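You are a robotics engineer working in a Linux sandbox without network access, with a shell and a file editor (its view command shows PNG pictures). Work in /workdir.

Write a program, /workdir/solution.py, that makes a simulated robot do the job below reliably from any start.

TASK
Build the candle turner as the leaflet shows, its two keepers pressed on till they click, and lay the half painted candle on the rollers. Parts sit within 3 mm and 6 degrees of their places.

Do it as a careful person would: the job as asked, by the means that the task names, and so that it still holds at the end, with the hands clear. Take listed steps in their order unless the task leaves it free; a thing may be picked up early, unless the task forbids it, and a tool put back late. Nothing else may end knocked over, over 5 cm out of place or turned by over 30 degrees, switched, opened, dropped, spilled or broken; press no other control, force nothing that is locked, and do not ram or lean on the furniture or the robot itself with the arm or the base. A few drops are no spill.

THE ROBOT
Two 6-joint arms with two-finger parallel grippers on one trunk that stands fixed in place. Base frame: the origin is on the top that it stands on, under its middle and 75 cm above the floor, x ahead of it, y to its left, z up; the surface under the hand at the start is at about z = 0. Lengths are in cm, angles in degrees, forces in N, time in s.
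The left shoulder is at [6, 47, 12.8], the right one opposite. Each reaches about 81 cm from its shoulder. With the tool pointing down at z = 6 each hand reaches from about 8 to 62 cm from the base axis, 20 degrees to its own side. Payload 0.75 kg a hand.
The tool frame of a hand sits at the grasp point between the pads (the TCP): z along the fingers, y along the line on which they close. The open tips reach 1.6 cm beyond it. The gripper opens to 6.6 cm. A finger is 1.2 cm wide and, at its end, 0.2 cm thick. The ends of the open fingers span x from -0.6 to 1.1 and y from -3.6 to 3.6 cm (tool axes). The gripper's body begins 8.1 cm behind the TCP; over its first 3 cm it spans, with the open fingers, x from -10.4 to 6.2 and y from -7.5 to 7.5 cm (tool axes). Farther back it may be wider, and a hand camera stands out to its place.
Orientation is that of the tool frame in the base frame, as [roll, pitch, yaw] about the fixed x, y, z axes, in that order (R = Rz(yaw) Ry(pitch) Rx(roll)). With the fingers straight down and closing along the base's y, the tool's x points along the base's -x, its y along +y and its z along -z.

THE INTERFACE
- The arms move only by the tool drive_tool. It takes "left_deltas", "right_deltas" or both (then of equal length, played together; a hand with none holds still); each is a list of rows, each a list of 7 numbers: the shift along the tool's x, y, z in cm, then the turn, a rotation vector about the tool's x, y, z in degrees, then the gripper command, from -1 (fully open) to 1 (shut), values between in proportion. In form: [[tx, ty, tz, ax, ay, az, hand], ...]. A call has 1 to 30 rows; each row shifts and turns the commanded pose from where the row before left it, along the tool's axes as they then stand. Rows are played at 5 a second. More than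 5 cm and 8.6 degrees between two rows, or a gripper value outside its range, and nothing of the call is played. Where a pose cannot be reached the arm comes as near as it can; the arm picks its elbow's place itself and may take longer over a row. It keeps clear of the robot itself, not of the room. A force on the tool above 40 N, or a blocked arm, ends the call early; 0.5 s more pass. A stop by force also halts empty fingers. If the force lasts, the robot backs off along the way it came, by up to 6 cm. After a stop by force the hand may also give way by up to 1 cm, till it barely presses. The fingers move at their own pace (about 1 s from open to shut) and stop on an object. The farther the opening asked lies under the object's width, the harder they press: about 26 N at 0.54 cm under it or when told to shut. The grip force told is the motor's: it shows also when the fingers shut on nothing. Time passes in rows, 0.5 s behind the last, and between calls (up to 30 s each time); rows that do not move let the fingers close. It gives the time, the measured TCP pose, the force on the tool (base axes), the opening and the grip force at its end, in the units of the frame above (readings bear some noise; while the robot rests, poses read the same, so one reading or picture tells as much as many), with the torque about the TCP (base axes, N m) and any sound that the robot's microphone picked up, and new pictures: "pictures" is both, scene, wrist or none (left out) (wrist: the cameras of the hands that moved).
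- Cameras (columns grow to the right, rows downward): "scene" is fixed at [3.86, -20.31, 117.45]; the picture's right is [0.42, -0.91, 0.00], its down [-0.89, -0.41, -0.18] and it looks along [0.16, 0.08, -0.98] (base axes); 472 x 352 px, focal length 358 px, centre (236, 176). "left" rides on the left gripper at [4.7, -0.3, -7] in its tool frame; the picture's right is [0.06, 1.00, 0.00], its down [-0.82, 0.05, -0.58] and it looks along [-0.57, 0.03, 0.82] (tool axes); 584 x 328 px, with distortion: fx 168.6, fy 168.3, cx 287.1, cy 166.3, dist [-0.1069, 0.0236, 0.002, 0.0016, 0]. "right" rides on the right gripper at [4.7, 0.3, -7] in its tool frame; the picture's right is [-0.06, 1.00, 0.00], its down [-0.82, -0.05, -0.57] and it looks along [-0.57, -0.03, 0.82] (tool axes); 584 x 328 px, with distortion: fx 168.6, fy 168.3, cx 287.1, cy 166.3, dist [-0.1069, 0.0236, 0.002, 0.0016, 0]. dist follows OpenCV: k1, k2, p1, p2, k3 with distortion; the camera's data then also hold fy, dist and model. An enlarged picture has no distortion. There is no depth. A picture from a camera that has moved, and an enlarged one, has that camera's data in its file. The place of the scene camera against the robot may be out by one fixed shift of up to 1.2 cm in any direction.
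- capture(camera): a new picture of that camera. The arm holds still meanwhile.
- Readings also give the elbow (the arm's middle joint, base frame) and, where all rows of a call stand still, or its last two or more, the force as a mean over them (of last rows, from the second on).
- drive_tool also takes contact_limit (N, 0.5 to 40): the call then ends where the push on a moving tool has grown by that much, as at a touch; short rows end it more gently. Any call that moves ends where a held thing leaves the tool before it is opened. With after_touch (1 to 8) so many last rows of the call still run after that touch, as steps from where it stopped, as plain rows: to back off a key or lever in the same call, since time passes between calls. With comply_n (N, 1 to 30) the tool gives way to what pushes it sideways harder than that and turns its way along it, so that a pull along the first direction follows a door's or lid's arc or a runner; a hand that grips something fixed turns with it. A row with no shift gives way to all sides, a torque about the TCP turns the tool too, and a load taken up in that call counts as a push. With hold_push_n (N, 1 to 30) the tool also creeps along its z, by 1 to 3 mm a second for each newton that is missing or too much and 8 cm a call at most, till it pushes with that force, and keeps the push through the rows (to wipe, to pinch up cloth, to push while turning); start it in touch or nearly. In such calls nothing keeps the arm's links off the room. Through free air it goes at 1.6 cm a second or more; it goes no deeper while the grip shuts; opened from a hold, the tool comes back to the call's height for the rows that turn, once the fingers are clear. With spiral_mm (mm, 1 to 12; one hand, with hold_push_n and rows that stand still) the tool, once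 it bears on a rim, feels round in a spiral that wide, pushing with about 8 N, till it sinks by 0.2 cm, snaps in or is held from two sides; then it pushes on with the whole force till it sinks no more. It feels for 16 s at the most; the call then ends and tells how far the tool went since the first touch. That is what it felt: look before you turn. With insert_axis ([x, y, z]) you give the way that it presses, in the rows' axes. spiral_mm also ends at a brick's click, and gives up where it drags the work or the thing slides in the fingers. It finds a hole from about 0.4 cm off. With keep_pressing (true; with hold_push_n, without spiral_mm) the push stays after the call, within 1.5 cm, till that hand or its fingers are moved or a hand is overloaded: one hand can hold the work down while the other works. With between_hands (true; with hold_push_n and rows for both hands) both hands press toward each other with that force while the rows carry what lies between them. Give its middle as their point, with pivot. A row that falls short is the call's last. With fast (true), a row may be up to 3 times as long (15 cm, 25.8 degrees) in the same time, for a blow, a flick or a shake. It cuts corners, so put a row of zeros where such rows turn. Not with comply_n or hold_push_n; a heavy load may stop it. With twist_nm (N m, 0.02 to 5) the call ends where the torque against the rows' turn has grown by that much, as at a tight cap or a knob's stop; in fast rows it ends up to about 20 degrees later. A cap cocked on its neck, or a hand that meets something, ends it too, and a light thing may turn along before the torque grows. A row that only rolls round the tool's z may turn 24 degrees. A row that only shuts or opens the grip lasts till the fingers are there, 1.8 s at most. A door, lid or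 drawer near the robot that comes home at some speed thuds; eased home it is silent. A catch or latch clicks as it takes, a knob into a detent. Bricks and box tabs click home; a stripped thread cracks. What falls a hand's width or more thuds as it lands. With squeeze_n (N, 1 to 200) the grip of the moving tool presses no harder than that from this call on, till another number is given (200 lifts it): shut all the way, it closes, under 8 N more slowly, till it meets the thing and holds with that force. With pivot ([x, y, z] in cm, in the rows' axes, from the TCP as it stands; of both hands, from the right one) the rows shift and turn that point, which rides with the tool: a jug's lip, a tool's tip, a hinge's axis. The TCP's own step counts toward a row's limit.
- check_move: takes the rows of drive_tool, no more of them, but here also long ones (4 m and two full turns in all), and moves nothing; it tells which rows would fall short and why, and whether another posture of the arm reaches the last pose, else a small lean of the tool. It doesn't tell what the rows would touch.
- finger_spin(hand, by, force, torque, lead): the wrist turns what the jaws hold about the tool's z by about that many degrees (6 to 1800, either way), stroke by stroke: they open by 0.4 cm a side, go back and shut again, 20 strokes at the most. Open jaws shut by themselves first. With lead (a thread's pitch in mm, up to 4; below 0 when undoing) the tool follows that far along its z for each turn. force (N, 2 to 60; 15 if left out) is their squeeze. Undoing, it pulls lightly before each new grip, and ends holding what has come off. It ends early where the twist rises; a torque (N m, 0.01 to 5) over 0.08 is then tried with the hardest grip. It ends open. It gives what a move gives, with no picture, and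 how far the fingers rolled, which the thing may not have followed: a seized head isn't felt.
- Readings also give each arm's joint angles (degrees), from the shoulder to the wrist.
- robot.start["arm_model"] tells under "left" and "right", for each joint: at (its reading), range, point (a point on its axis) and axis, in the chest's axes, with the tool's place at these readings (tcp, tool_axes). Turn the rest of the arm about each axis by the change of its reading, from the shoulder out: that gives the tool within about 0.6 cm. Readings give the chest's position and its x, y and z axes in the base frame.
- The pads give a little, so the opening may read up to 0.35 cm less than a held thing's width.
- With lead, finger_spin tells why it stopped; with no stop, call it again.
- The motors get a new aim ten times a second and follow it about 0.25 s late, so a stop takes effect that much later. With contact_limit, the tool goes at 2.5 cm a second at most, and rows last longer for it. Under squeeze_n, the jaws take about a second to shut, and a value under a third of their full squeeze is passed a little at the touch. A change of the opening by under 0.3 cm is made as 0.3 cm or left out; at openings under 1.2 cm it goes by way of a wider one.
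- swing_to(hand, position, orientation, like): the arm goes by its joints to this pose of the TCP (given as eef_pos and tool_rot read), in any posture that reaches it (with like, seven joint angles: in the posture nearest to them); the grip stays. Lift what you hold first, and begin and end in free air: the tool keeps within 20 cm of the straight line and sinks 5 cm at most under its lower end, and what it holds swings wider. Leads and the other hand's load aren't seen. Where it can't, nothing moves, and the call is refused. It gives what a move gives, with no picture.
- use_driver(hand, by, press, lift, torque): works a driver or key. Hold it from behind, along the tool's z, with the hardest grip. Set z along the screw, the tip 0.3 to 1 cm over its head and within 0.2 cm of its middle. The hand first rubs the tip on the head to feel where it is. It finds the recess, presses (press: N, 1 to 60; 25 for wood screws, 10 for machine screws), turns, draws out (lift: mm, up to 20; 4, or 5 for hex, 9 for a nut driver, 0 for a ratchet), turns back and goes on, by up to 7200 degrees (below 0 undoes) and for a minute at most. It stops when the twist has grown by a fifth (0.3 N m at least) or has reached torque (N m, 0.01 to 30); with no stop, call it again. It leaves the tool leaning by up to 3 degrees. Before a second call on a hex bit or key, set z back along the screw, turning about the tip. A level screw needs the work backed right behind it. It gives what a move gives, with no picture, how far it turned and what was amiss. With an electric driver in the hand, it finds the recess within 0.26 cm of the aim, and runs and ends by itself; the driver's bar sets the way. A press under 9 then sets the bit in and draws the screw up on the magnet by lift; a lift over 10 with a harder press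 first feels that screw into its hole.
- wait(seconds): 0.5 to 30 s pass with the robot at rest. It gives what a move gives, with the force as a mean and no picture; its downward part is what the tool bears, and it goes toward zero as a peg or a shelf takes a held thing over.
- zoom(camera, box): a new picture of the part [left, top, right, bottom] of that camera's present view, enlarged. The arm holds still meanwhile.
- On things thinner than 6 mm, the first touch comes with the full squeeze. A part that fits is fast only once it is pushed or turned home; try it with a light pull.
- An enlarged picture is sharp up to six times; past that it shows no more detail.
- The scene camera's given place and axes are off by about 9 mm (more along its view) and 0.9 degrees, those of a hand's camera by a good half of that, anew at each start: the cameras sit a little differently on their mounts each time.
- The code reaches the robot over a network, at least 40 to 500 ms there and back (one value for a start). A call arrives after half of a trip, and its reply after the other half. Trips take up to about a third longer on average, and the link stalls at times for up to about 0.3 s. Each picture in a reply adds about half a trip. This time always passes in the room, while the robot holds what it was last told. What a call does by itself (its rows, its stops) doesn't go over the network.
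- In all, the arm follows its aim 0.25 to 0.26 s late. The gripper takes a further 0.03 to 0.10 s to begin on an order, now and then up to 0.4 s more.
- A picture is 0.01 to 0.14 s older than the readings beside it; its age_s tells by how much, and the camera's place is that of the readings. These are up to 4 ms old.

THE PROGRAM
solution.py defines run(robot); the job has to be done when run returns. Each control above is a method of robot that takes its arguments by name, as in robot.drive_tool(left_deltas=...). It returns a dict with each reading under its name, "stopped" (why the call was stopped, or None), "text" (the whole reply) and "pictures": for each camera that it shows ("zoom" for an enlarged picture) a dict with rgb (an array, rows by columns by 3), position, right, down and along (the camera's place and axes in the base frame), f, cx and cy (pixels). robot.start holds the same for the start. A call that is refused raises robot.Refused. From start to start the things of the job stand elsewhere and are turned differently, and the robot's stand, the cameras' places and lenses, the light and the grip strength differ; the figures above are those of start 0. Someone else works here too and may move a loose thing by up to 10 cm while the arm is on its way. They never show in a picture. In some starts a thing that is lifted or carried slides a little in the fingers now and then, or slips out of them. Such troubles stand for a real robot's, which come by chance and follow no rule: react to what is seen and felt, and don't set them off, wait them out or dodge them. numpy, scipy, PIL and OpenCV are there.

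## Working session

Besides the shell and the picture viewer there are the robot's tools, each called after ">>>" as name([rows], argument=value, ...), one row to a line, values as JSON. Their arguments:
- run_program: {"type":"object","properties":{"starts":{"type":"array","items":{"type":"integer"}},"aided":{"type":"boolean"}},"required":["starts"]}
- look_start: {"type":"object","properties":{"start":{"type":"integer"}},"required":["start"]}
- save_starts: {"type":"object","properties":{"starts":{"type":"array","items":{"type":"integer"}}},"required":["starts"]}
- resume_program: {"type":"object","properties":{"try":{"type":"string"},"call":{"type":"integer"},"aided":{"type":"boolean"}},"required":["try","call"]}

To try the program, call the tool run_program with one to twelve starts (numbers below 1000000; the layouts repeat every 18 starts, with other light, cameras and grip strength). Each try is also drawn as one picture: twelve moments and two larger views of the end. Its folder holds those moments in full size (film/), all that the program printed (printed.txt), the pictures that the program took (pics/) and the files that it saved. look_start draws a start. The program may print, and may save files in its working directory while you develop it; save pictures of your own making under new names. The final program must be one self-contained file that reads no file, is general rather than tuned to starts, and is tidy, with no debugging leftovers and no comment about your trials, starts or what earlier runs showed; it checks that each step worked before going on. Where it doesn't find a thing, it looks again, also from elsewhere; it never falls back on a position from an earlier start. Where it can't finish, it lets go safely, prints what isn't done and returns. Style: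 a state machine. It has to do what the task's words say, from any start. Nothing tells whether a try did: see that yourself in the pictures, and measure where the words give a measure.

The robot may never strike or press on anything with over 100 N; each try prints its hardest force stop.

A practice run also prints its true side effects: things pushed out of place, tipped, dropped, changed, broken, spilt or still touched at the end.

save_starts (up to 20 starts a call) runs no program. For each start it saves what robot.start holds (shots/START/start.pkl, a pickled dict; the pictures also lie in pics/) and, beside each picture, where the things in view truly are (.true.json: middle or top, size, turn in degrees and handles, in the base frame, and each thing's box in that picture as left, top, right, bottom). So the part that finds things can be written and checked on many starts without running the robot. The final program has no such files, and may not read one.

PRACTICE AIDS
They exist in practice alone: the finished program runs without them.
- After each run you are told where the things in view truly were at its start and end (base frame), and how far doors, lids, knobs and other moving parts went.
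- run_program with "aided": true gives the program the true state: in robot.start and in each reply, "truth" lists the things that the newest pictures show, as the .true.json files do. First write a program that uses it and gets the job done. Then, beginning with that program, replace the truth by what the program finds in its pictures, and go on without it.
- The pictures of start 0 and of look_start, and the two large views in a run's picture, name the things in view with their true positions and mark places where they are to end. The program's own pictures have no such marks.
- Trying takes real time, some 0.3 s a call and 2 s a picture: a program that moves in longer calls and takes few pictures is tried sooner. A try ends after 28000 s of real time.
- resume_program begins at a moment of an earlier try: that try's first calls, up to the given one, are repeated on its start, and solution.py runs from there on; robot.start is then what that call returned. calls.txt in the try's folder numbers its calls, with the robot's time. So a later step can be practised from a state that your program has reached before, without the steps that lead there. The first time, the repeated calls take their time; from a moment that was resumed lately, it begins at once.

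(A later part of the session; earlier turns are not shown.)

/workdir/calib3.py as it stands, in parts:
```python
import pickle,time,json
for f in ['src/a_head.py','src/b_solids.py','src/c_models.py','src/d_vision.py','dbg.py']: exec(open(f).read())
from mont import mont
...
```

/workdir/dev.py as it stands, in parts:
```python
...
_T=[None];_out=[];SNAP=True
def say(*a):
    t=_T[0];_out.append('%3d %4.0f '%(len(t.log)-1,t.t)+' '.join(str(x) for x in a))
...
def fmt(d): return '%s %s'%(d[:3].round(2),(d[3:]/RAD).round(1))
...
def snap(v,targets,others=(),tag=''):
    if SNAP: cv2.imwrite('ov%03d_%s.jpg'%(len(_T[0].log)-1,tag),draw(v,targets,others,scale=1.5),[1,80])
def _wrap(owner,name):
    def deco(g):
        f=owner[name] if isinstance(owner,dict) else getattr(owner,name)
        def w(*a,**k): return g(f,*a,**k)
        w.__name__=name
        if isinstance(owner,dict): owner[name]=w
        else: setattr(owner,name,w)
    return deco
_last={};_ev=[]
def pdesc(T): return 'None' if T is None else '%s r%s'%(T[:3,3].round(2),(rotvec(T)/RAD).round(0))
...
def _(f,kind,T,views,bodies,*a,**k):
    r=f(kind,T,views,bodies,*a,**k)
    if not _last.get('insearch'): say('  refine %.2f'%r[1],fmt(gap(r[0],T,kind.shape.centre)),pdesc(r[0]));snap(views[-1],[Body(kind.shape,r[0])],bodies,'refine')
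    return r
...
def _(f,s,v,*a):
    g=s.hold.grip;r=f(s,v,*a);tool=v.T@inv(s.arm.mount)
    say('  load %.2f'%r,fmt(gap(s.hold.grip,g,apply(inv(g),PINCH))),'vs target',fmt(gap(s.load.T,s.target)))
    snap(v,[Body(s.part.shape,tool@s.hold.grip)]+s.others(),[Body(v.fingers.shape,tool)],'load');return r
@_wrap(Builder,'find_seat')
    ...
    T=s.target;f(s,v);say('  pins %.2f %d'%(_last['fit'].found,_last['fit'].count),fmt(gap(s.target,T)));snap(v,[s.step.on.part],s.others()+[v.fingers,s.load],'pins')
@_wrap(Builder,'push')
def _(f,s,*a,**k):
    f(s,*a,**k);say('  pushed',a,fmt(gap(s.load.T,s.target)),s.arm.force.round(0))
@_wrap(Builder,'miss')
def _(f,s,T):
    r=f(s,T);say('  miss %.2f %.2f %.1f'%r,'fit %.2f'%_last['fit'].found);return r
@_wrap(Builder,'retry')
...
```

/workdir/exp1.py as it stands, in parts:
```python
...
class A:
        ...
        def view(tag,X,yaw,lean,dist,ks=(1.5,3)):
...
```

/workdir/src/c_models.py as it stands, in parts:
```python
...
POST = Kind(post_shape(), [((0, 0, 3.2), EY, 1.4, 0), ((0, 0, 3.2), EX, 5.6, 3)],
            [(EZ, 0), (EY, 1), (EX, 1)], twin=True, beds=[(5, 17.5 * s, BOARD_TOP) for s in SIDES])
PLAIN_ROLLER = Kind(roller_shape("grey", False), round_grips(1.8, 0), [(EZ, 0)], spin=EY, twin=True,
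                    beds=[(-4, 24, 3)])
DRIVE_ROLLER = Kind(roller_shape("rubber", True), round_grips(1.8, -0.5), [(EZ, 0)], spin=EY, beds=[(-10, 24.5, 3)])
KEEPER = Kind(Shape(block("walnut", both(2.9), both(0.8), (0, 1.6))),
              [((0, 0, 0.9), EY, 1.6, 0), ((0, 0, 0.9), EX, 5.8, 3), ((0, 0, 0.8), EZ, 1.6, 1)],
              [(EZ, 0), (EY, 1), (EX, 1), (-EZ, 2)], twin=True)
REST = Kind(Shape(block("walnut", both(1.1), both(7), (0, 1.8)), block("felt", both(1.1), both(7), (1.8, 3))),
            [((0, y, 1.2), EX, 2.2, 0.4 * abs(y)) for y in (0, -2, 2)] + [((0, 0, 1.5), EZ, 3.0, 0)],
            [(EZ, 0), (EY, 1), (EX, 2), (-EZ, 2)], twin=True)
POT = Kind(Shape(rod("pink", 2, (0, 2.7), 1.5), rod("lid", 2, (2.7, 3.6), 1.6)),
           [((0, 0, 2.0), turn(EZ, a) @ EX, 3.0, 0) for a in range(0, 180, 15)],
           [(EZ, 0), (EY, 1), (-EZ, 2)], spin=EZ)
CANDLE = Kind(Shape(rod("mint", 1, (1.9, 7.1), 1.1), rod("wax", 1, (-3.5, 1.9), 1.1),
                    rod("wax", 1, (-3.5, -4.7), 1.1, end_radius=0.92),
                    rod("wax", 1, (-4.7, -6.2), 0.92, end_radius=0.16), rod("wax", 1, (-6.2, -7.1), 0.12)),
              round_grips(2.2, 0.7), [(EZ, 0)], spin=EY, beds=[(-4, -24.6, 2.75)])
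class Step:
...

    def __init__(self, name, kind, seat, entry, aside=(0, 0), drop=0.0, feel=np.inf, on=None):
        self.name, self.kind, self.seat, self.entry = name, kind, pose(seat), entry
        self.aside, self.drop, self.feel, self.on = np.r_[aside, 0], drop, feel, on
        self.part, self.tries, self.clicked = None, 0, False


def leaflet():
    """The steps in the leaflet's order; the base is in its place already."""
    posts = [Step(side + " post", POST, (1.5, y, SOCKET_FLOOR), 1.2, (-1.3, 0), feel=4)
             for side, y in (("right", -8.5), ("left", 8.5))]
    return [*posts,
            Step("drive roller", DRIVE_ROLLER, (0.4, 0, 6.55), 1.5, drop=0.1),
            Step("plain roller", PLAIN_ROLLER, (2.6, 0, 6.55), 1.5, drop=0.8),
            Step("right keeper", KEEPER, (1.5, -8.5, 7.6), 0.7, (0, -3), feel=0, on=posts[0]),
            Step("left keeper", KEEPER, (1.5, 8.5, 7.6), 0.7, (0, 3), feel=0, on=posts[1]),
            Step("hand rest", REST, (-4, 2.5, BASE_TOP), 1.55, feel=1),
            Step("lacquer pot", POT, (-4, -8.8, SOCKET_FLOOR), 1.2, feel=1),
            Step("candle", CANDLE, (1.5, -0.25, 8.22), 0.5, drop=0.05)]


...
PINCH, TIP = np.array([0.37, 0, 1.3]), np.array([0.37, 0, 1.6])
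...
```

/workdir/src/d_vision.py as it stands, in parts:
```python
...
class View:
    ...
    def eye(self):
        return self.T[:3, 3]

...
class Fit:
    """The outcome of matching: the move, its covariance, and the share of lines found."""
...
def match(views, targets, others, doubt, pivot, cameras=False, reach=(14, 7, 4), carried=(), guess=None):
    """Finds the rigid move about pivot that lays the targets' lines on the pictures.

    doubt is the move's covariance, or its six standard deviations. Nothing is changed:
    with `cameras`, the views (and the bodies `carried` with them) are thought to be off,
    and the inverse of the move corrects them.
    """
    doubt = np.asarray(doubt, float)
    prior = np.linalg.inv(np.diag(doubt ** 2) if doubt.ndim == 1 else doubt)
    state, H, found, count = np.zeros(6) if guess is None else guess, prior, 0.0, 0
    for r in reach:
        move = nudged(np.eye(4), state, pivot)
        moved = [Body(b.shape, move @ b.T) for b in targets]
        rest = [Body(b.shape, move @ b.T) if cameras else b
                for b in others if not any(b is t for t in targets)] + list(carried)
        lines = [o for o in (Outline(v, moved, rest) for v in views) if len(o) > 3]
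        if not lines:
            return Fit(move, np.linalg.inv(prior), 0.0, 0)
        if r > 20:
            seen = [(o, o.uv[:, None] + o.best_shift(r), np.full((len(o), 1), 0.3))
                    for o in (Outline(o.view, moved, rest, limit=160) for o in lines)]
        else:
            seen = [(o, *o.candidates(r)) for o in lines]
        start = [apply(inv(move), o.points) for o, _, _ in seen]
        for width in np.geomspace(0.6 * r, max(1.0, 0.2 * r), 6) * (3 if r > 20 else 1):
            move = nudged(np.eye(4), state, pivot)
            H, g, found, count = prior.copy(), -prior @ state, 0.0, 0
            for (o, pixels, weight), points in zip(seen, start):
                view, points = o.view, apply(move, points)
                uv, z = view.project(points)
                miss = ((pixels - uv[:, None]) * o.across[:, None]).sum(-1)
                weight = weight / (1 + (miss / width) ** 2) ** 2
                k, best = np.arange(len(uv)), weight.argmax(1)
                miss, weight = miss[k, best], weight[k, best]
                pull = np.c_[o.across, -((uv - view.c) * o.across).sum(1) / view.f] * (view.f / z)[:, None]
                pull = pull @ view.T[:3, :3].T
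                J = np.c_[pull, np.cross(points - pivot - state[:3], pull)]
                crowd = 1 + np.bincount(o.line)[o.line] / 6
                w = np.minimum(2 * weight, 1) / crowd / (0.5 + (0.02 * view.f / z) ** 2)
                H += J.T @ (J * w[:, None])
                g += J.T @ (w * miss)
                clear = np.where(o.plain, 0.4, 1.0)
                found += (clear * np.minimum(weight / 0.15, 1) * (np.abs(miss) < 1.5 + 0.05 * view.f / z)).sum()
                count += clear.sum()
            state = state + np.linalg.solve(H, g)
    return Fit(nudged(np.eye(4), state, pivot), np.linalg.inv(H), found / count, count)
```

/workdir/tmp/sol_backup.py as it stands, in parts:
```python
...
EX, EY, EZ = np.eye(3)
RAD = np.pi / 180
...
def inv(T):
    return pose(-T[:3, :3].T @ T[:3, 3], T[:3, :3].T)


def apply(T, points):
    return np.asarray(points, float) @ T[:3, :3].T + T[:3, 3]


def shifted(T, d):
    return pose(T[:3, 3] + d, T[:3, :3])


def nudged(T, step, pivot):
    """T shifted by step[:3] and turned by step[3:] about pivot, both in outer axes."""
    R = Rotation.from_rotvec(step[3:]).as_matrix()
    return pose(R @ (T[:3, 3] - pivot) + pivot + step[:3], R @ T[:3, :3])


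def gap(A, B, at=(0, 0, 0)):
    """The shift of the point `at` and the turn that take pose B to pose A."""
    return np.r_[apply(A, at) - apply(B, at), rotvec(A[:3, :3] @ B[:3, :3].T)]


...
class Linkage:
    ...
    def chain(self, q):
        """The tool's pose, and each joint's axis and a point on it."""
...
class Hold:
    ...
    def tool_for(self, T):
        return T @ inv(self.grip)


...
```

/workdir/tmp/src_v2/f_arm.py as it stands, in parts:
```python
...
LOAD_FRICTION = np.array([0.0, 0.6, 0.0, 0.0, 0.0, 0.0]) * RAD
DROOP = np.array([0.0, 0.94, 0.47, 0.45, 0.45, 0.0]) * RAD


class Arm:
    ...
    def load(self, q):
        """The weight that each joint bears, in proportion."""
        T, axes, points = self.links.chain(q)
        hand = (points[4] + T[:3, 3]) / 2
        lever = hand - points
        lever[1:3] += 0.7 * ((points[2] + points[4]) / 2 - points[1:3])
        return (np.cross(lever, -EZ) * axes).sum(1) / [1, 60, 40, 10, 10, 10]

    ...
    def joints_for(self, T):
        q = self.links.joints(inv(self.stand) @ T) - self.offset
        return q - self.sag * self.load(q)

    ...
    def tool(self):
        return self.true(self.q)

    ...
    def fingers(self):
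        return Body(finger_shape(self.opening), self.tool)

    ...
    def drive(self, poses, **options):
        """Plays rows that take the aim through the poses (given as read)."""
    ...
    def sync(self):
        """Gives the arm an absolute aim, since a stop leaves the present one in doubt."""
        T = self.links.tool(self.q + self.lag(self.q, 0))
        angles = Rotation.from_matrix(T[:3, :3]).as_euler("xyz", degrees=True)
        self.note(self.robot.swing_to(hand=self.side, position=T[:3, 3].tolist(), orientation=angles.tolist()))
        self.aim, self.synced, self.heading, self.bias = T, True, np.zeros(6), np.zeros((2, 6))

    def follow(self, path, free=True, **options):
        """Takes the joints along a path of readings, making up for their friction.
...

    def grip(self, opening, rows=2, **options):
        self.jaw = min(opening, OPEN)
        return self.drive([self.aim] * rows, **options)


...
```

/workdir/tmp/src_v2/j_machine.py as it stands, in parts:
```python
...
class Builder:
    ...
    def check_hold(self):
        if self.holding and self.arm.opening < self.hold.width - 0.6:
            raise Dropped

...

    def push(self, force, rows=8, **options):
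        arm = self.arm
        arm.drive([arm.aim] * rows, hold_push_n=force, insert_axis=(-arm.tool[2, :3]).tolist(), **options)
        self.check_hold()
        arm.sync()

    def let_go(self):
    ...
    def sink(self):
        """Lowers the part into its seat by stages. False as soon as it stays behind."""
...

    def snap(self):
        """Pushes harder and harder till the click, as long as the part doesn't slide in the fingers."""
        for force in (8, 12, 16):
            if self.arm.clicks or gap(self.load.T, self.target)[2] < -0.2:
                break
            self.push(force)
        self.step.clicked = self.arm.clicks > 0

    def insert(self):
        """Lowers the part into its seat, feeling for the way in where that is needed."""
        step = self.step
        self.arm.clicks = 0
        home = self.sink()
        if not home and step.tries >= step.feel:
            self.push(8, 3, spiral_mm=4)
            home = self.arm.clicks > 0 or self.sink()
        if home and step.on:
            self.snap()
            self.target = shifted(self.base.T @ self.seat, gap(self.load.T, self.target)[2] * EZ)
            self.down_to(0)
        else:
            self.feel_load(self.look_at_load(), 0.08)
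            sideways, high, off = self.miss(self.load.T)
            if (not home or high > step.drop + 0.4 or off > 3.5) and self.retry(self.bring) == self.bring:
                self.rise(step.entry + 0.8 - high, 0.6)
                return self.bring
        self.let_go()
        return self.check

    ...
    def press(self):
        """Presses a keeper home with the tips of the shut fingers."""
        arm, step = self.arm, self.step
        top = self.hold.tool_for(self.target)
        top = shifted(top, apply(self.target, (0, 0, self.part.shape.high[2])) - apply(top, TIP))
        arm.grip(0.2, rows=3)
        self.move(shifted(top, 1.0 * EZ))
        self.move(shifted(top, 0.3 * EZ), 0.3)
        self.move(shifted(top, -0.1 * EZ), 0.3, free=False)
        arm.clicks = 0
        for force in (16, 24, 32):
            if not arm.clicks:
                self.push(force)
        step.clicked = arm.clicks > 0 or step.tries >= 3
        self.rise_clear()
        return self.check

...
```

```bash
cd /workdir; for i in 1 2 3 4; do echo start $i; grep -A3 "== check" runs/016_start$i/trace.txt | grep -E "== check|miss" | sed 's/^ *[0-9]* *[0-9]* *//' | paste - - | cut -c1-90; grep pins runs/016_start$i/trace.txt| cut -c1-90; done
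```

```text
start 1
== check right post 	miss 0.11 -0.04 1.2 fit 0.79
== check left post 	miss 0.14 -0.11 1.7 fit 0.71
== check drive roller 	miss 0.06 -0.01 0.2 fit 0.97
== check plain roller tries 7	miss 0.01 0.09 1.1 fit 0.78
== check right keeper 	miss 0.04 0.02 2.0 fit 0.83
== check left keeper 	miss 0.15 0.04 0.4 fit 0.87
== check left keeper tries 1	miss 0.29 0.11 0.8 fit 0.87
== check hand rest tries 1	miss 0.04 -0.09 0.4 fit 0.89
== check lacquer pot 	miss 0.05 -0.13 0.9 fit 0.96
== check candle tries 1	miss 0.05 -0.04 1.6 fit 0.95
218  389   pins 0.75 97 [-0.03 -0.06 -0.  ] [ 0.5 -0.1 -0.2]
260  478   pins 0.68 94 [-0.03 -0.04 -0.  ] [ 0.4 -0.2 -0.2]
start 2
== check right post 	miss 0.04 -0.02 0.2 fit 0.81
== check left post 	miss 0.11 -0.07 1.4 fit 0.76
== check drive roller tries 2	miss 0.05 -0.02 0.2 fit 0.93
== check plain roller tries 4	miss 0.08 -0.02 0.6 fit 0.80
== check right keeper 	miss 0.04 -0.00 1.5 fit 0.76
== check left keeper tries 1	miss 0.05 0.08 0.8 fit 0.88
== check left keeper tries 2	miss 0.13 0.03 1.4 fit 0.89
== check hand rest tries 1	miss 0.08 -0.09 0.4 fit 0.93
== check lacquer pot 	miss 0.06 -0.10 0.7 fit 0.96
== check candle 	miss 0.01 0.07 2.3 fit 0.95
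206  277   pins 0.66 98 [ 0.01 -0.01  0.  ] [ 0.1  0.  -0.2]
254  358   pins 0.72 85 [ 0.09 -0.02 -0.  ] [ 0.1  0.3 -0.3]
start 3
== check right post 	miss 0.05 -0.04 0.8 fit 0.76
== check left post 	miss 0.05 -0.07 0.8 fit 0.79
== check drive roller 	miss 0.07 0.01 0.2 fit 0.96
== check plain roller tries 3	miss 0.35 0.05 2.2 fit 0.89
== check right keeper 	miss 0.02 0.03 1.7 fit 0.77
== check left keeper tries 1	miss 0.07 0.14 0.5 fit 0.90
== check left keeper tries 2	miss 0.15 0.05 0.8 fit 0.90
== check hand rest 	miss 0.15 -0.11 0.7 fit 0.89
== check lacquer pot 	miss 0.08 -0.15 0.6 fit 0.96
== check candle 	miss 0.01 -0.08 0.9 fit 0.95
178  272   pins 0.69 94 [-0.    0.02 -0.  ] [-0.1  0.  -0.3]
220  350   pins 0.66 114 [ 0.08 -0.11  0.  ] [ 1.   0.2 -0.2]
236  387   pins 0.64 100 [ 0.1  -0.06  0.  ] [ 0.6  0.3 -0. ]
start 4
== check right post 	miss 0.01 0.04 0.5 fit 0.81
== check left post tries 1	miss 0.03 -0.14 0.7 fit 0.85
== check drive roller 	miss 0.03 -0.01 0.1 fit 0.99
== check plain roller 	miss 0.11 -0.04 0.4 fit 0.67
== check right keeper 	miss 0.04 0.05 0.5 fit 0.81
== check left keeper 	miss 0.08 0.12 0.8 fit 0.87
== check left keeper tries 1	miss 0.22 0.05 1.5 fit 0.88
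== check hand rest 	miss 0.11 -0.09 0.6 fit 0.94
== check lacquer pot 	miss 0.09 -0.11 0.7 fit 0.97
== check candle 	miss 0.09 -0.05 1.2 fit 0.95
126  184   pins 0.72 95 [ 0.   -0.01 -0.  ] [ 0.1  0.  -0.1]
181  282   pins 0.66 118 [0.02 0.01 0.  ] [-0.1  0.  -0.1]
```

```bash
cd /workdir; python3 - <<'EOF'
def sub(p,a,b):
    s=open(p).read();assert s.count(a)==1,(p,a,s.count(a));open(p,'w').write(s.replace(a,b))
p='src/d_vision.py'
sub(p,"""                found += (clear * np.minimum(weight / 0.15, 1) * (np.abs(miss) < 1.5 + 0.05 * view.f / z)).sum()
                count += clear.sum()
            state = state + np.linalg.solve(H, g)
    return Fit(nudged(np.eye(4), state, pivot), np.linalg.inv(H), found / count, count)
""","""                share = clear / crowd ** 0.75
                found += (share * np.minimum(weight / 0.15, 1) * (np.abs(miss) < 1.5 + 0.05 * view.f / z)).sum()
                total, count = total + share.sum(), count + clear.sum()
            state = state + np.linalg.solve(H, g)
    return Fit(nudged(np.eye(4), state, pivot), np.linalg.inv(H), found / total, count)
""")
sub(p,"H, g, found, count = prior.copy(), -prior @ state, 0.0, 0","H, g, found, total, count = prior.copy(), -prior @ state, 0.0, 0.0, 0.0")
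sub(p,"""    state, H, found, count = np.zeros(6) if guess is None else guess, prior, 0.0, 0
""","""    state = np.zeros(6) if guess is None else guess
""")
p='src/f_arm.py'
sub(p,"""DROOP = np.array([0.0, 0.94, 0.47, 0.45, 0.45, 0.0]) * RAD
""","""DROOP = np.array([0.0, 0.94, 0.47, 0.45, 0.45, 0.0]) * RAD
GIVE = np.array([1.3, 0.22, 0.25, 4.0, 1.5, 4.0]) * RAD  # and how far it gives to one N m
""")
sub(p,"""    def grip(self, opening""","""    def push(self, goal, force):
        \"\"\"Pushes straight down at a pose, making up for the way that the joints give.\"\"\"
        q = self.joints_for(goal)
        T, axes, points = self.links.chain(q)
        give = GIVE * (np.cross(axes, apply(T, TIP) - points) @ (-force * EZ)) / 100
        return self.follow([q + share * give for share in (0.75, 1, 1, 1)], free=False)

    def grip(self, opening""")
p='src/j_machine.py'
sub(p,"""    def push(self, force, rows=8, **options):
        arm = self.arm
        arm.drive([arm.aim] * rows, hold_push_n=force, insert_axis=(-arm.tool[2, :3]).tolist(), **options)
        self.check_hold()
        arm.sync()
""","""    def feel_round(self):
        \"\"\"Has the part, which stands on a rim, feel for the way in.\"\"\"
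        arm = self.arm
        arm.drive([arm.aim] * 3, hold_push_n=8, spiral_mm=4, insert_axis=(-arm.tool[2, :3]).tolist())
        self.check_hold()
        arm.sync()

    def bear_down(self, tool, forces):
        \"\"\"Pushes harder and harder at a pose of the tool till there is a click or it sinks too far.\"\"\"
        arm, aim = self.arm, tool
        for force in forces:
            drift = gap(arm.tool, tool, TIP)
            if arm.clicks or drift[2] < -0.35:
                break
            aim = nudged(aim, -0.6 * drift * [1, 1, 0, 1, 1, 1], apply(tool, TIP))
            arm.push(aim, force)
            self.check_hold()
""")
sub(p,"""    def snap(self):
        \"\"\"Pushes harder and harder till the click, as long as the part doesn't slide in the fingers.\"\"\"
        for force in (8, 12, 16):
            if self.arm.clicks or gap(self.load.T, self.target)[2] < -0.2:
                break
            self.push(force)
        self.step.clicked = self.arm.clicks > 0

""","")
sub(p,"""        if not home and step.tries >= step.feel:
            self.push(8, 3, spiral_mm=4)
            home = self.arm.clicks > 0 or self.sink()
        if home and step.on:
            self.snap()
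""","""        if not home and step.firm:
            self.bear_down(self.hold.tool_for(shifted(self.target, 0.2 * EZ)), [step.firm])
            home = gap(self.load.T, self.target)[2] < 0.4
        if not home and step.tries >= step.feel:
            self.feel_round()
            home = self.arm.clicks > 0 or self.sink()
        if home and step.on:
            self.bear_down(self.hold.tool_for(self.target), (7, 11, 15, 19))
            step.clicked = self.arm.clicks > 0
""")
sub(p,"""        for force in (16, 24, 32):
            if not arm.clicks:
                self.push(force)
""","""        self.bear_down(top, (10, 16, 22, 28))
""")
p='src/c_models.py'
sub(p,"drop=0.0, feel=np.inf, on=None):","drop=0.0, firm=0, feel=np.inf, on=None):")
sub(p,"self.aside, self.drop, self.feel, self.on = np.r_[aside, 0], drop, feel, on","self.aside, self.drop, self.firm, self.feel, self.on = np.r_[aside, 0], drop, firm, feel, on")
s=open(p).read()
s=s.replace("feel=0, on=","firm=5, feel=2, on=").replace("1.55, feel=1)","1.55, firm=6, feel=1)")
open(p,'w').write(s)
p='dev.py'
sub(p,"""@_wrap(Builder,'push')
def _(f,s,*a,**k):
    f(s,*a,**k);say('  pushed',a,fmt(gap(s.load.T,s.target)),s.arm.force.round(0))
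""","""@_wrap(Arm,'push')
def _(f,s,goal,force):
    r=f(s,goal,force);b=_last['b'];say('  pushed',force,fmt(gap(s.tool,goal,TIP)),'load',fmt(gap(b.load.T,b.target)) if b.holding else '',s.force.round(0));return r
NAMES={POST:'end post',PLAIN_ROLLER:'plain roller',DRIVE_ROLLER:'drive roller',KEEPER:'axle keeper',REST:'hand rest',POT:'lacquer pot',CANDLE:'half painted candle'}
def truth(kind,T):
    r=_T[0].log[-1][2];tr=r.get('truth') if isinstance(r,dict) else None
    if not tr: return None
    tr=tr if isinstance(tr,list) else tr['things']
    st=_T[0].start['truth'];st=st if isinstance(st,list) else st['things']
    B=np.array([t for t in tr+st if t['name']=='turner kit board'][0]['centre'])*[1,1,0]-[.5,0,0]
    c=apply(T,kind.shape.centre);ts=[t for t in tr if t['name']==NAMES[kind]]
    if not ts: return None
    t=min(ts,key=lambda t:np.linalg.norm(t['centre']-B-c));return dict(t,centre=t['centre']-B)
def vs(kind,T):
    t=truth(kind,T)
    if not t: return ''
    z=apply(T,kind.shape.corners)[:,2]
    return ' ERR %s z%s tilt %s'%((apply(T,kind.shape.centre)-t['centre']).round(2),(np.array([z.min(),z.max()])-t['foot_top_z']).round(1),t['tilt'])
def dump(s,tag,v,**k):
    _T[0].extra.append(dict(k,tag=tag,call=len(_T[0].log)-1,T=v.T,cast=v.cast,mount=s.arm.mount,opening=s.arm.opening,step=s.steps.index(s.step),part=s.parts.index(s.part),parts=[p.T for p in s.parts],base=s.base.T,stand=s.stand.T,target=s.target,tries=s.step.tries))
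""")
sub(p,"""'vs target',fmt(gap(s.load.T,s.target)))
""","""'vs target',fmt(gap(s.load.T,s.target)),vs(s.part.kind,tool@s.hold.grip))
    dump(s,'load',v,grip=g,after=s.hold.grip,truth=truth(s.part.kind,tool@s.hold.grip),margin=a[0])
""")
sub(p,"""fmt(gap(r[0],T,kind.shape.centre)),pdesc(r[0]));""","""fmt(gap(r[0],T,kind.shape.centre)),pdesc(r[0]),vs(kind,r[0]));""")
sub(p,"""'fit %.2f'%_last['fit'].found);return r""","""'fit %.2f'%_last['fit'].found,vs(s.part.kind,T));return r""")
sub(p,"""def _(f,s,*a,**k):
    v=f(s,*a,**k);_last['view']=v;return v""","""def _(f,s,*a,**k):
    v=f(s,*a,**k);_last['view']=v
    if s.part is not None: dump(s,'look',v,holding=s.holding)
    return v""")
EOF
./build.sh dev && python3 replay.py runs/016_start2 110 && grep -E "load|refine|cal|base" tmp/replay/trace.txt | cut -c1-110 | awk '{print $1,$3,$4}' | tr '\n' ';'; echo; grep -E "load|refine|cal|base" runs/016_start2/trace.txt | head -60| awk '{print $1,$3,$4}' | tr '\n' ';'
```

```text
retries []
ended call 110: swing_to
16 cal 0.92;17 cal 0.87;19 cal 0.91;21 cal 0.90;23 cal 0.77;23 refine 0.86;25 cal 0.86;25 refine 0.78;31 cal 0.85;31 load 0.64;31 base 0.81;33 cal 0.84;33 load 0.63;33 base 0.79;40 cal 0.84;40 load 0.65;44 cal 0.87;44 base 0.86;47 cal 0.78;48 cal 0.81;50 cal 0.84;52 cal 0.81;54 cal 0.91;54 refine 0.77;56 cal 0.92;56 refine 0.79;62 cal 0.85;62 load 0.58;70 cal 0.93;70 refine 0.88;72 cal 0.88;72 refine 0.82;78 cal 0.90;78 load 0.72;78 base 0.88;80 cal 0.92;80 load 0.73;80 base 0.83;85 cal 0.96;85 load 0.69;89 cal 0.88;89 base 0.83;91 cal 0.92;91 refine 0.85;93 cal 0.83;93 refine 0.91;99 cal 0.85;99 load 0.88;99 base 0.81;101 cal 0.82;101 load 0.78;101 base 0.77;106 cal 0.87;106 load 0.74;
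16 cal 0.91;17 cal 0.90;19 cal 0.96;21 cal 0.93;23 cal 0.85;23 refine 0.89;25 cal 0.89;25 refine 0.83;31 cal 0.91;31 load 0.65;31 base 0.92;33 cal 0.90;33 load 0.65;33 base 0.91;40 cal 0.90;40 load 0.69;44 cal 0.92;44 base 0.91;47 cal 0.78;48 cal 0.83;50 cal 0.92;52 cal 0.87;54 cal 0.94;54 refine 0.77;56 cal 0.93;56 refine 0.81;62 cal 0.87;62 load 0.62;70 cal 0.96;70 refine 0.90;72 cal 0.90;72 refine 0.87;78 cal 0.95;78 load 0.72;78 base 0.94;80 cal 0.95;80 load 0.72;80 base 0.90;85 cal 0.97;85 load 0.71;89 cal 0.93;89 base 0.89;91 cal 0.96;91 refine 0.87;93 cal 0.88;93 refine 0.89;99 cal 0.91;99 load 0.85;99 base 0.85;101 cal 0.91;101 load 0.86;101 base 0.88;106 cal 0.94;106 load 0.82;110 cal 0.95;110 load 0.79;110 base 0.90;112 cal 0.94;112 load 0.80;112 base 0.90;
```

>>> run_program(starts=[18,19,20,21,22,23,24,25,26], aided=true)

```text
start 18: the program ran to its end; ended at 675 s after 480 calls; force stops 0; side effects: none; picture: runs/018_start18/film.png
truly, at the start (base frame, cm): end post middle [38.0, 1.0, 4.4], turned -90.0 degrees; end post middle [38.0, -34.0, 4.4], turned -90.0 degrees; plain roller middle [29.0, 7.5, 3.0], turned -180.0 degrees; drive roller middle [23.0, 7.1, 3.0], turned 2.0 degrees; hand rest middle [12.1, -28.9, 1.5], turned -79.0 degrees; half painted candle middle [29.0, -41.1, 2.8], turned 0.0 degrees; lacquer pot middle [11.4, -6.9, 1.8], turned -60.0 degrees; axle keeper middle [32.5, 8.0, 1.7], turned -8.0 degrees; axle keeper middle [46.0, -47.0, 1.7], turned -15.0 degrees; tea towel middle [37.2, 45.0, 0.3], its own corners [[48.6, 61.7, 0.1], [48.1, 61.5, 0.3], [48.2, 60.9, 0.4], [48.2, 60.4, 0.6]], 26% lying open; turner base middle [33.0, -16.5, 2.6], turned -90.0 degrees; turner kit board middle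 [33.5, -16.5, 1.5], turned -90.0 degrees
truly, at the end (base frame, cm): end post middle [34.6, -8.0, 5.0], turned -90.0 degrees; end post middle [34.5, -25.0, 5.0], turned -90.0 degrees; plain roller middle [35.7, -16.6, 6.6], turned 180.0 degrees; drive roller middle [33.5, -17.5, 6.6], turned 0.0 degrees; hand rest middle [29.0, -14.1, 4.2], turned -90.0 degrees; half painted candle middle [29.0, -41.1, 2.8], turned 0.0 degrees; lacquer pot middle [11.4, -6.9, 1.8], turned -60.0 degrees; axle keeper middle [34.6, -8.0, 8.5], turned 89.0 degrees; axle keeper middle [34.5, -25.0, 8.5], turned -91.0 degrees; tea towel middle [37.2, 45.0, 0.3], its own corners [[48.6, 61.7, 0.1], [48.1, 61.5, 0.3], [48.2, 60.9, 0.4], [48.2, 60.4, 0.6]], 26% lying open; turner base middle [33.0, -16.5, 2.6], turned -90.0 degrees; turner kit board middle [33.5, -16.5, 1.5], turned -90.0 degrees
Not done: lacquer pot
Not done: candle
retries ['right post:bring', 'right post:bring', 'right post:bring', 'right post:bring', 'left post:bring', 'left post:bring', 'left post:bring', 'left post:bring', 'plain roller:bring', 'right keeper:bring', 'left keeper:bring', 'left keeper:bring', 'left keeper:bring', 'lacquer pot:find', 'lacquer pot:find', 'lacquer pot:find', 'lacquer pot:find', 'lacquer pot:find', 'lacquer pot:find', 'lacquer pot:find', 'lacquer pot:find']

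start 19: the program ran to its end; ended at 599 s after 432 calls; force stops 0; side effects: none; picture: runs/018_start19/film.png
truly, at the start (base frame, cm): end post middle [43.0, 6.0, 4.4], turned -90.0 degrees; end post middle [43.0, -29.0, 4.4], turned -90.0 degrees; plain roller middle [34.0, 12.5, 3.0], turned -180.0 degrees; drive roller middle [28.0, 12.1, 3.0], turned 2.0 degrees; hand rest middle [23.7, -17.4, 2.4], turned 14.0 degrees; half painted candle middle [34.0, -36.1, 2.8], turned 0.0 degrees; lacquer pot middle [17.6, -26.5, 1.5], turned -89.0 degrees; axle keeper middle [45.5, 16.5, 1.7], turned 151.0 degrees; axle keeper middle [48.8, -40.7, 1.7], turned 102.0 degrees; turner base middle [38.0, -11.5, 2.6], turned -90.0 degrees; turner kit board middle [38.5, -11.5, 1.5], turned -90.0 degrees; turner leaflet middle [67.0, -11.5, 13.3], turned -90.0 degrees
truly, at the end (base frame, cm): end post middle [39.6, -2.9, 5.0], turned 90.0 degrees; end post middle [39.5, -19.9, 5.0], turned -90.0 degrees; plain roller middle [40.6, -11.5, 6.6], turned 180.0 degrees; drive roller middle [38.5, -12.4, 6.6], turned 180.0 degrees; hand rest middle [34.0, -9.0, 4.2], turned 90.0 degrees; half painted candle middle [39.6, -11.7, 8.3], turned 0.0 degrees; lacquer pot middle [34.0, -20.3, 3.3], turned 26.0 degrees; axle keeper middle [39.6, -2.9, 8.5], turned 90.0 degrees; axle keeper middle [39.5, -19.9, 8.5], turned 90.0 degrees; tea towel middle [42.1, 50.0, 0.3], its own corners [[53.6, 66.7, 0.1], [53.1, 66.5, 0.3], [53.2, 65.9, 0.4], [53.2, 65.4, 0.6]], 26% lying open
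retries ['right post:bring', 'right post:bring', 'right post:bring', 'right post:bring', 'left post:bring', 'left post:bring', 'left post:bring', 'left post:bring', 'plain roller:prepare', 'candle:bring', 'candle:bring', 'candle:bring', 'candle:bring', 'candle:bring', 'candle:bring', 'candle:bring', 'candle:bring']

start 20: the program ran to its end; ended at 500 s after 303 calls; force stops 0; side effects: none; picture: runs/018_start20/film.png
truly, at the start (base frame, cm): end post middle [43.0, 6.0, 4.4], turned -90.0 degrees; end post middle [43.0, -29.0, 4.4], turned -90.0 degrees; plain roller middle [34.0, 12.5, 3.0], turned -180.0 degrees; drive roller middle [28.0, 12.1, 3.0], turned 2.0 degrees; hand rest middle [11.3, -2.5, 1.5], turned 123.0 degrees; half painted candle middle [34.0, -36.1, 2.8], turned 0.0 degrees; lacquer pot middle [26.0, -2.9, 2.7], turned -64.0 degrees; axle keeper middle [45.9, 19.6, 1.7], turned 121.0 degrees; axle keeper middle [41.4, -41.4, 1.7], turned 93.0 degrees; turner base middle [38.0, -11.5, 2.6], turned -90.0 degrees; turner kit board middle [38.5, -11.5, 1.5], turned -90.0 degrees; turner leaflet middle [67.0, -11.5, 13.3], turned -90.0 degrees
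truly, at the end (base frame, cm): end post middle [39.5, -2.9, 5.0], turned 90.0 degrees; end post middle [39.5, -19.9, 5.0], turned -90.0 degrees; plain roller middle [40.6, -11.5, 6.6], turned -180.0 degrees; drive roller middle [38.4, -12.4, 6.6], turned 0.0 degrees; hand rest middle [34.0, -8.9, 4.2], turned 90.0 degrees; half painted candle middle [39.5, -11.7, 8.2], turned 0.0 degrees; lacquer pot middle [34.0, -20.2, 3.3], turned -110.0 degrees; axle keeper middle [39.5, -2.9, 8.5], turned 90.0 degrees; axle keeper middle [39.5, -19.9, 8.5], turned 90.0 degrees; tea towel middle [42.1, 50.0, 0.3], its own corners [[53.6, 66.7, 0.1], [53.1, 66.5, 0.3], [53.2, 65.9, 0.4], [53.2, 65.4, 0.6]], 26% lying open
retries ['left post:bring', 'left post:bring', 'plain roller:bring']

start 21: the program ran to its end; ended at 533 s after 363 calls; force stops 0; side effects: none; picture: runs/018_start21/film.png
truly, at the start (base frame, cm): end post middle [43.0, 6.0, 4.4], turned -90.0 degrees; end post middle [43.0, -29.0, 4.4], turned -90.0 degrees; plain roller middle [34.1, 12.5, 3.0], turned 180.0 degrees; drive roller middle [27.9, 12.1, 3.0], turned 0.0 degrees; hand rest middle [19.6, -12.2, 2.2], turned 49.0 degrees; half painted candle middle [33.9, -36.1, 2.8], turned 0.0 degrees; lacquer pot middle [15.8, -29.0, 1.8], turned 124.0 degrees; axle keeper middle [39.5, 14.9, 1.7], turned 95.0 degrees; axle keeper middle [48.3, -40.9, 1.7], turned 49.0 degrees; tea towel middle [42.2, 50.0, 0.3], its own corners [[53.6, 66.7, 0.1], [53.1, 66.5, 0.3], [53.2, 65.8, 0.4], [53.2, 65.4, 0.6]], 26% lying open; turner base middle [38.0, -11.5, 2.6], turned -90.0 degrees; turner kit board middle [38.5, -11.5, 1.5], turned -90.0 degrees; turner leaflet middle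 [67.0, -11.5, 13.3], turned -90.0 degrees
truly, at the end (base frame, cm): end post middle [39.5, -3.0, 5.0], turned 90.0 degrees; end post middle [39.5, -19.9, 5.0], turned -90.0 degrees; plain roller middle [40.6, -11.4, 6.6], turned -180.0 degrees; drive roller middle [38.4, -12.3, 6.6], turned 0.0 degrees; hand rest middle [34.1, -9.0, 4.2], turned 90.0 degrees; half painted candle middle [39.5, -11.9, 8.3], turned 0.0 degrees; lacquer pot middle [34.1, -20.2, 3.3], turned 82.0 degrees; axle keeper middle [39.5, -3.0, 8.5], turned -90.0 degrees; axle keeper middle [39.5, -19.9, 8.5], turned 90.0 degrees; tea towel middle [42.2, 50.0, 0.3], its own corners [[53.6, 66.7, 0.1], [53.1, 66.5, 0.3], [53.2, 65.8, 0.4], [53.2, 65.4, 0.6]], 26% lying open
retries ['drive roller:bring', 'drive roller:bring', 'drive roller:bring', 'drive roller:bring', 'drive roller:bring', 'drive roller:bring', 'drive roller:bring', 'drive roller:bring', 'left keeper:bring', 'left keeper:press']

start 22: the program ran to its end; ended at 452 s after 291 calls; force stops 0; side effects: none; picture: runs/018_start22/film.png
truly, at the start (base frame, cm): end post middle [43.0, 1.0, 4.4], turned -90.0 degrees; end post middle [43.0, -34.0, 4.4], turned -90.0 degrees; plain roller middle [34.0, 7.5, 3.0], turned -180.0 degrees; drive roller middle [28.0, 7.1, 3.0], turned 2.0 degrees; hand rest middle [24.0, -19.7, 2.4], turned -135.0 degrees; half painted candle middle [34.0, -41.1, 2.8], turned 0.0 degrees; lacquer pot middle [23.3, -4.3, 2.7], turned -70.0 degrees; axle keeper middle [41.2, 10.7, 1.7], turned 139.0 degrees; axle keeper middle [52.5, -40.6, 1.7], turned 160.0 degrees; turner base middle [38.0, -16.5, 2.6], turned -90.0 degrees; turner kit board middle [38.5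, -16.5, 1.5], turned -90.0 degrees; turner leaflet middle [67.0, -16.5, 13.3], turned -90.0 degrees; lantern kit board middle [57.5, -16.5, 66.2], turned -90.0 degrees
truly, at the end (base frame, cm): end post middle [39.6, -7.9, 5.0], turned -90.0 degrees; end post middle [39.6, -24.9, 5.0], turned -90.0 degrees; plain roller middle [40.7, -16.4, 6.6], turned 0.0 degrees; drive roller middle [38.5, -17.3, 6.6], turned 0.0 degrees; hand rest middle [34.1, -13.9, 4.2], turned -90.0 degrees; half painted candle middle [39.6, -16.9, 8.2], turned 0.0 degrees; lacquer pot middle [34.1, -25.2, 3.3], turned -131.0 degrees; axle keeper middle [39.6, -7.9, 8.5], turned -89.0 degrees; axle keeper middle [39.6, -24.9, 8.5], turned 90.0 degrees; tea towel middle [42.2, 45.0, 0.3], its own corners [[53.6, 61.7, 0.1], [53.1, 61.5, 0.3], [53.2, 60.9, 0.4], [53.2, 60.4, 0.6]], 26% lying open; turner base middle [38.1, -16.4, 2.6], turned -90.0 degrees
retries ['left post:bring', 'left post:bring', 'left post:bring', 'left post:bring']

start 23: the program ran to its end; ended at 517 s after 301 calls; force stops 0; side effects: none; picture: runs/018_start23/film.png
truly, at the start (base frame, cm): end post middle [43.0, 6.0, 4.4], turned -90.0 degrees; end post middle [43.0, -29.0, 4.4], turned -90.0 degrees; plain roller middle [34.0, 12.5, 3.0], turned -180.0 degrees; drive roller middle [28.0, 12.1, 3.0], turned 2.0 degrees; hand rest middle [14.9, -0.1, 1.5], turned 99.0 degrees; half painted candle middle [34.0, -36.1, 2.8], turned 0.0 degrees; lacquer pot middle [17.9, -13.7, 1.8], turned -153.0 degrees; axle keeper middle [50.1, 15.3, 1.7], turned -12.0 degrees; axle keeper middle [39.1, -35.1, 1.7], turned -34.0 degrees; turner base middle [38.0, -11.5, 2.6], turned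 -90.0 degrees; turner kit board middle [38.5, -11.5, 1.5], turned -90.0 degrees; turner leaflet middle [66.9, -11.3, 13.3], turned -90.0 degrees
truly, at the end (base frame, cm): end post middle [39.5, -3.0, 5.0], turned 90.0 degrees; end post middle [39.5, -20.0, 5.0], turned -90.0 degrees; plain roller middle [40.6, -11.6, 6.6], turned 180.0 degrees; drive roller middle [38.4, -12.3, 6.6], turned 0.0 degrees; hand rest middle [33.9, -9.0, 4.2], turned 90.0 degrees; half painted candle middle [39.5, -12.0, 8.2], turned 0.0 degrees; lacquer pot middle [34.0, -20.4, 3.3], turned 146.0 degrees; axle keeper middle [39.5, -3.0, 8.5], turned -90.0 degrees; axle keeper middle [39.5, -20.0, 8.5], turned -90.0 degrees; tea towel middle [42.1, 50.0, 0.3], its own corners [[53.6, 66.7, 0.1], [53.1, 66.5, 0.3], [53.2, 65.9, 0.4], [53.2, 65.4, 0.6]], 26% lying open
retries ['plain roller:bring', 'right keeper:bring', 'left keeper:bring']

start 24: the program ran to its end; ended at 535 s after 352 calls; force stops 0; side effects: none; picture: runs/018_start24/film.png
truly, at the start (base frame, cm): end post middle [38.0, 1.0, 4.4], turned -90.0 degrees; end post middle [38.0, -34.0, 4.4], turned -90.0 degrees; plain roller middle [29.1, 7.5, 3.0], turned 180.0 degrees; drive roller middle [22.9, 7.1, 3.0], turned 0.0 degrees; hand rest middle [11.4, -12.8, 2.0], turned -137.0 degrees; half painted candle middle [28.9, -41.1, 2.8], turned 0.0 degrees; lacquer pot middle [12.9, -34.7, 1.5], turned 104.0 degrees; axle keeper middle [32.7, 14.1, 1.7], turned -178.0 degrees; axle keeper middle [40.2, -44.1, 1.7], turned 125.0 degrees; turner base middle [33.0, -16.5, 2.6], turned -90.0 degrees; turner kit board middle [33.5, -16.5, 1.5], turned -90.0 degrees; turner leaflet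 middle [62.0, -16.5, 13.3], turned -90.0 degrees
truly, at the end (base frame, cm): end post middle [34.4, -8.1, 5.0], turned -90.0 degrees; end post middle [34.5, -25.1, 5.0], turned -90.0 degrees; plain roller middle [35.6, -16.5, 6.6], turned -180.0 degrees; drive roller middle [33.3, -17.6, 6.6], turned 0.0 degrees; hand rest middle [28.9, -14.1, 4.2], turned -90.0 degrees; half painted candle middle [28.9, -41.1, 2.8], turned 0.0 degrees; lacquer pot middle [12.9, -34.7, 1.5], turned 104.0 degrees; axle keeper middle [34.4, -8.1, 8.5], turned -90.0 degrees; axle keeper middle [34.5, -25.1, 8.5], turned 90.0 degrees; tea towel middle [37.2, 45.0, 0.3], its own corners [[48.6, 61.7, 0.1], [48.1, 61.5, 0.3], [48.2, 60.8, 0.4], [48.2, 60.4, 0.6]], 26% lying open; turner base middle [33.0, -16.6, 2.6], turned -90.0 degrees; turner kit board middle [33.5, -16.5, 1.5], turned -90.0 degrees
Not done: lacquer pot
Not done: candle
retries ['left post:bring', 'drive roller:bring', 'lacquer pot:find', 'lacquer pot:find', 'lacquer pot:find', 'lacquer pot:find', 'lacquer pot:find', 'lacquer pot:find', 'lacquer pot:find', 'lacquer pot:find']

start 25: the program ran to its end; ended at 867 s after 463 calls; force stops 0; side effects: none; picture: runs/018_start25/film.png
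truly, at the start (base frame, cm): end post middle [43.0, 6.0, 4.4], turned -90.0 degrees; end post middle [43.0, -29.0, 4.4], turned -90.0 degrees; plain roller middle [34.0, 12.5, 3.0], turned -180.0 degrees; drive roller middle [28.0, 12.1, 3.0], turned 2.0 degrees; hand rest middle [13.9, -12.9, 1.5], turned 107.0 degrees; half painted candle middle [34.0, -36.1, 2.8], turned 0.0 degrees; lacquer pot middle [22.4, -31.1, 2.7], turned -66.0 degrees; axle keeper middle [49.3, 20.3, 1.7], turned -123.0 degrees; axle keeper middle [51.2, -34.8, 1.7], turned -63.0 degrees; turner base middle [38.0, -11.5, 2.6], turned -90.0 degrees; turner kit board middle [38.5, -11.5, 1.5], turned -90.0 degrees; turner leaflet middle [67.0, -11.5, 13.3], turned -90.0 degrees
truly, at the end (base frame, cm): end post middle [39.6, -3.2, 5.0], turned 90.0 degrees; end post middle [39.7, -20.2, 5.0], turned -90.0 degrees; plain roller middle [40.7, -11.7, 6.6], turned -180.0 degrees; drive roller middle [38.5, -12.6, 6.6], turned -180.0 degrees; hand rest middle [34.1, -9.3, 4.2], turned 90.0 degrees; half painted candle middle [39.6, -12.0, 8.2], turned 0.0 degrees; lacquer pot middle [34.1, -20.6, 3.3], turned -100.0 degrees; axle keeper middle [39.6, -3.2, 8.5], turned -91.0 degrees; axle keeper middle [39.7, -20.2, 8.5], turned -90.0 degrees; tea towel middle [42.1, 50.0, 0.3], its own corners [[53.6, 66.7, 0.1], [53.1, 66.5, 0.3], [53.2, 65.9, 0.4], [53.2, 65.4, 0.6]], 26% lying open
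retries ['right post:bring', 'right post:bring', 'right post:bring', 'right post:bring', 'left post:bring', 'left post:bring', 'left post:bring', 'left post:bring', 'right keeper:approach', 'right keeper:bring', 'left keeper:bring', 'hand rest:bring', 'candle:bring', 'candle:bring', 'candle:bring', 'candle:bring', 'candle:bring', 'candle:bring', 'candle:bring', 'candle:bring']

start 26: the program ran to its end; ended at 414 s after 270 calls; force stops 0; side effects: none; picture: runs/018_start26/film.png
truly, at the start (base frame, cm): end post middle [43.0, 6.0, 4.4], turned -90.0 degrees; end post middle [43.0, -29.0, 4.4], turned -90.0 degrees; plain roller middle [34.1, 12.5, 3.0], turned 180.0 degrees; drive roller middle [28.0, 12.1, 3.0], turned 2.0 degrees; hand rest middle [17.1, 0.0, 2.0], turned -147.0 degrees; half painted candle middle [33.9, -36.1, 2.8], turned 0.0 degrees; lacquer pot middle [17.1, -22.8, 1.8], turned 11.0 degrees; axle keeper middle [52.3, 11.2, 1.7], turned 90.0 degrees; axle keeper middle [42.5, -39.2, 1.7], turned 14.0 degrees; turner base middle [38.0, -11.5, 2.6], turned -90.0 degrees; turner kit board middle [38.5, -11.5, 1.5], turned -90.0 degrees; turner leaflet middle [67.0, -11.0, 13.3], turned -90.0 degrees
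truly, at the end (base frame, cm): end post middle [39.5, -3.0, 5.0], turned 90.0 degrees; end post middle [39.5, -20.0, 5.0], turned -90.0 degrees; plain roller middle [40.6, -11.6, 6.6], turned 180.0 degrees; drive roller middle [38.4, -12.4, 6.6], turned 0.0 degrees; hand rest middle [34.0, -9.0, 4.2], turned -90.0 degrees; half painted candle middle [39.5, -11.9, 8.2], turned 0.0 degrees; lacquer pot middle [34.0, -20.2, 3.3], turned -33.0 degrees; axle keeper middle [39.5, -3.0, 8.5], turned -91.0 degrees; axle keeper middle [39.5, -20.0, 8.5], turned 90.0 degrees; tea towel middle [42.2, 50.0, 0.3], its own corners [[53.6, 66.7, 0.1], [53.1, 66.5, 0.3], [53.2, 65.8, 0.4], [53.2, 65.4, 0.6]], 26% lying open
retries ['right keeper:bring']
```

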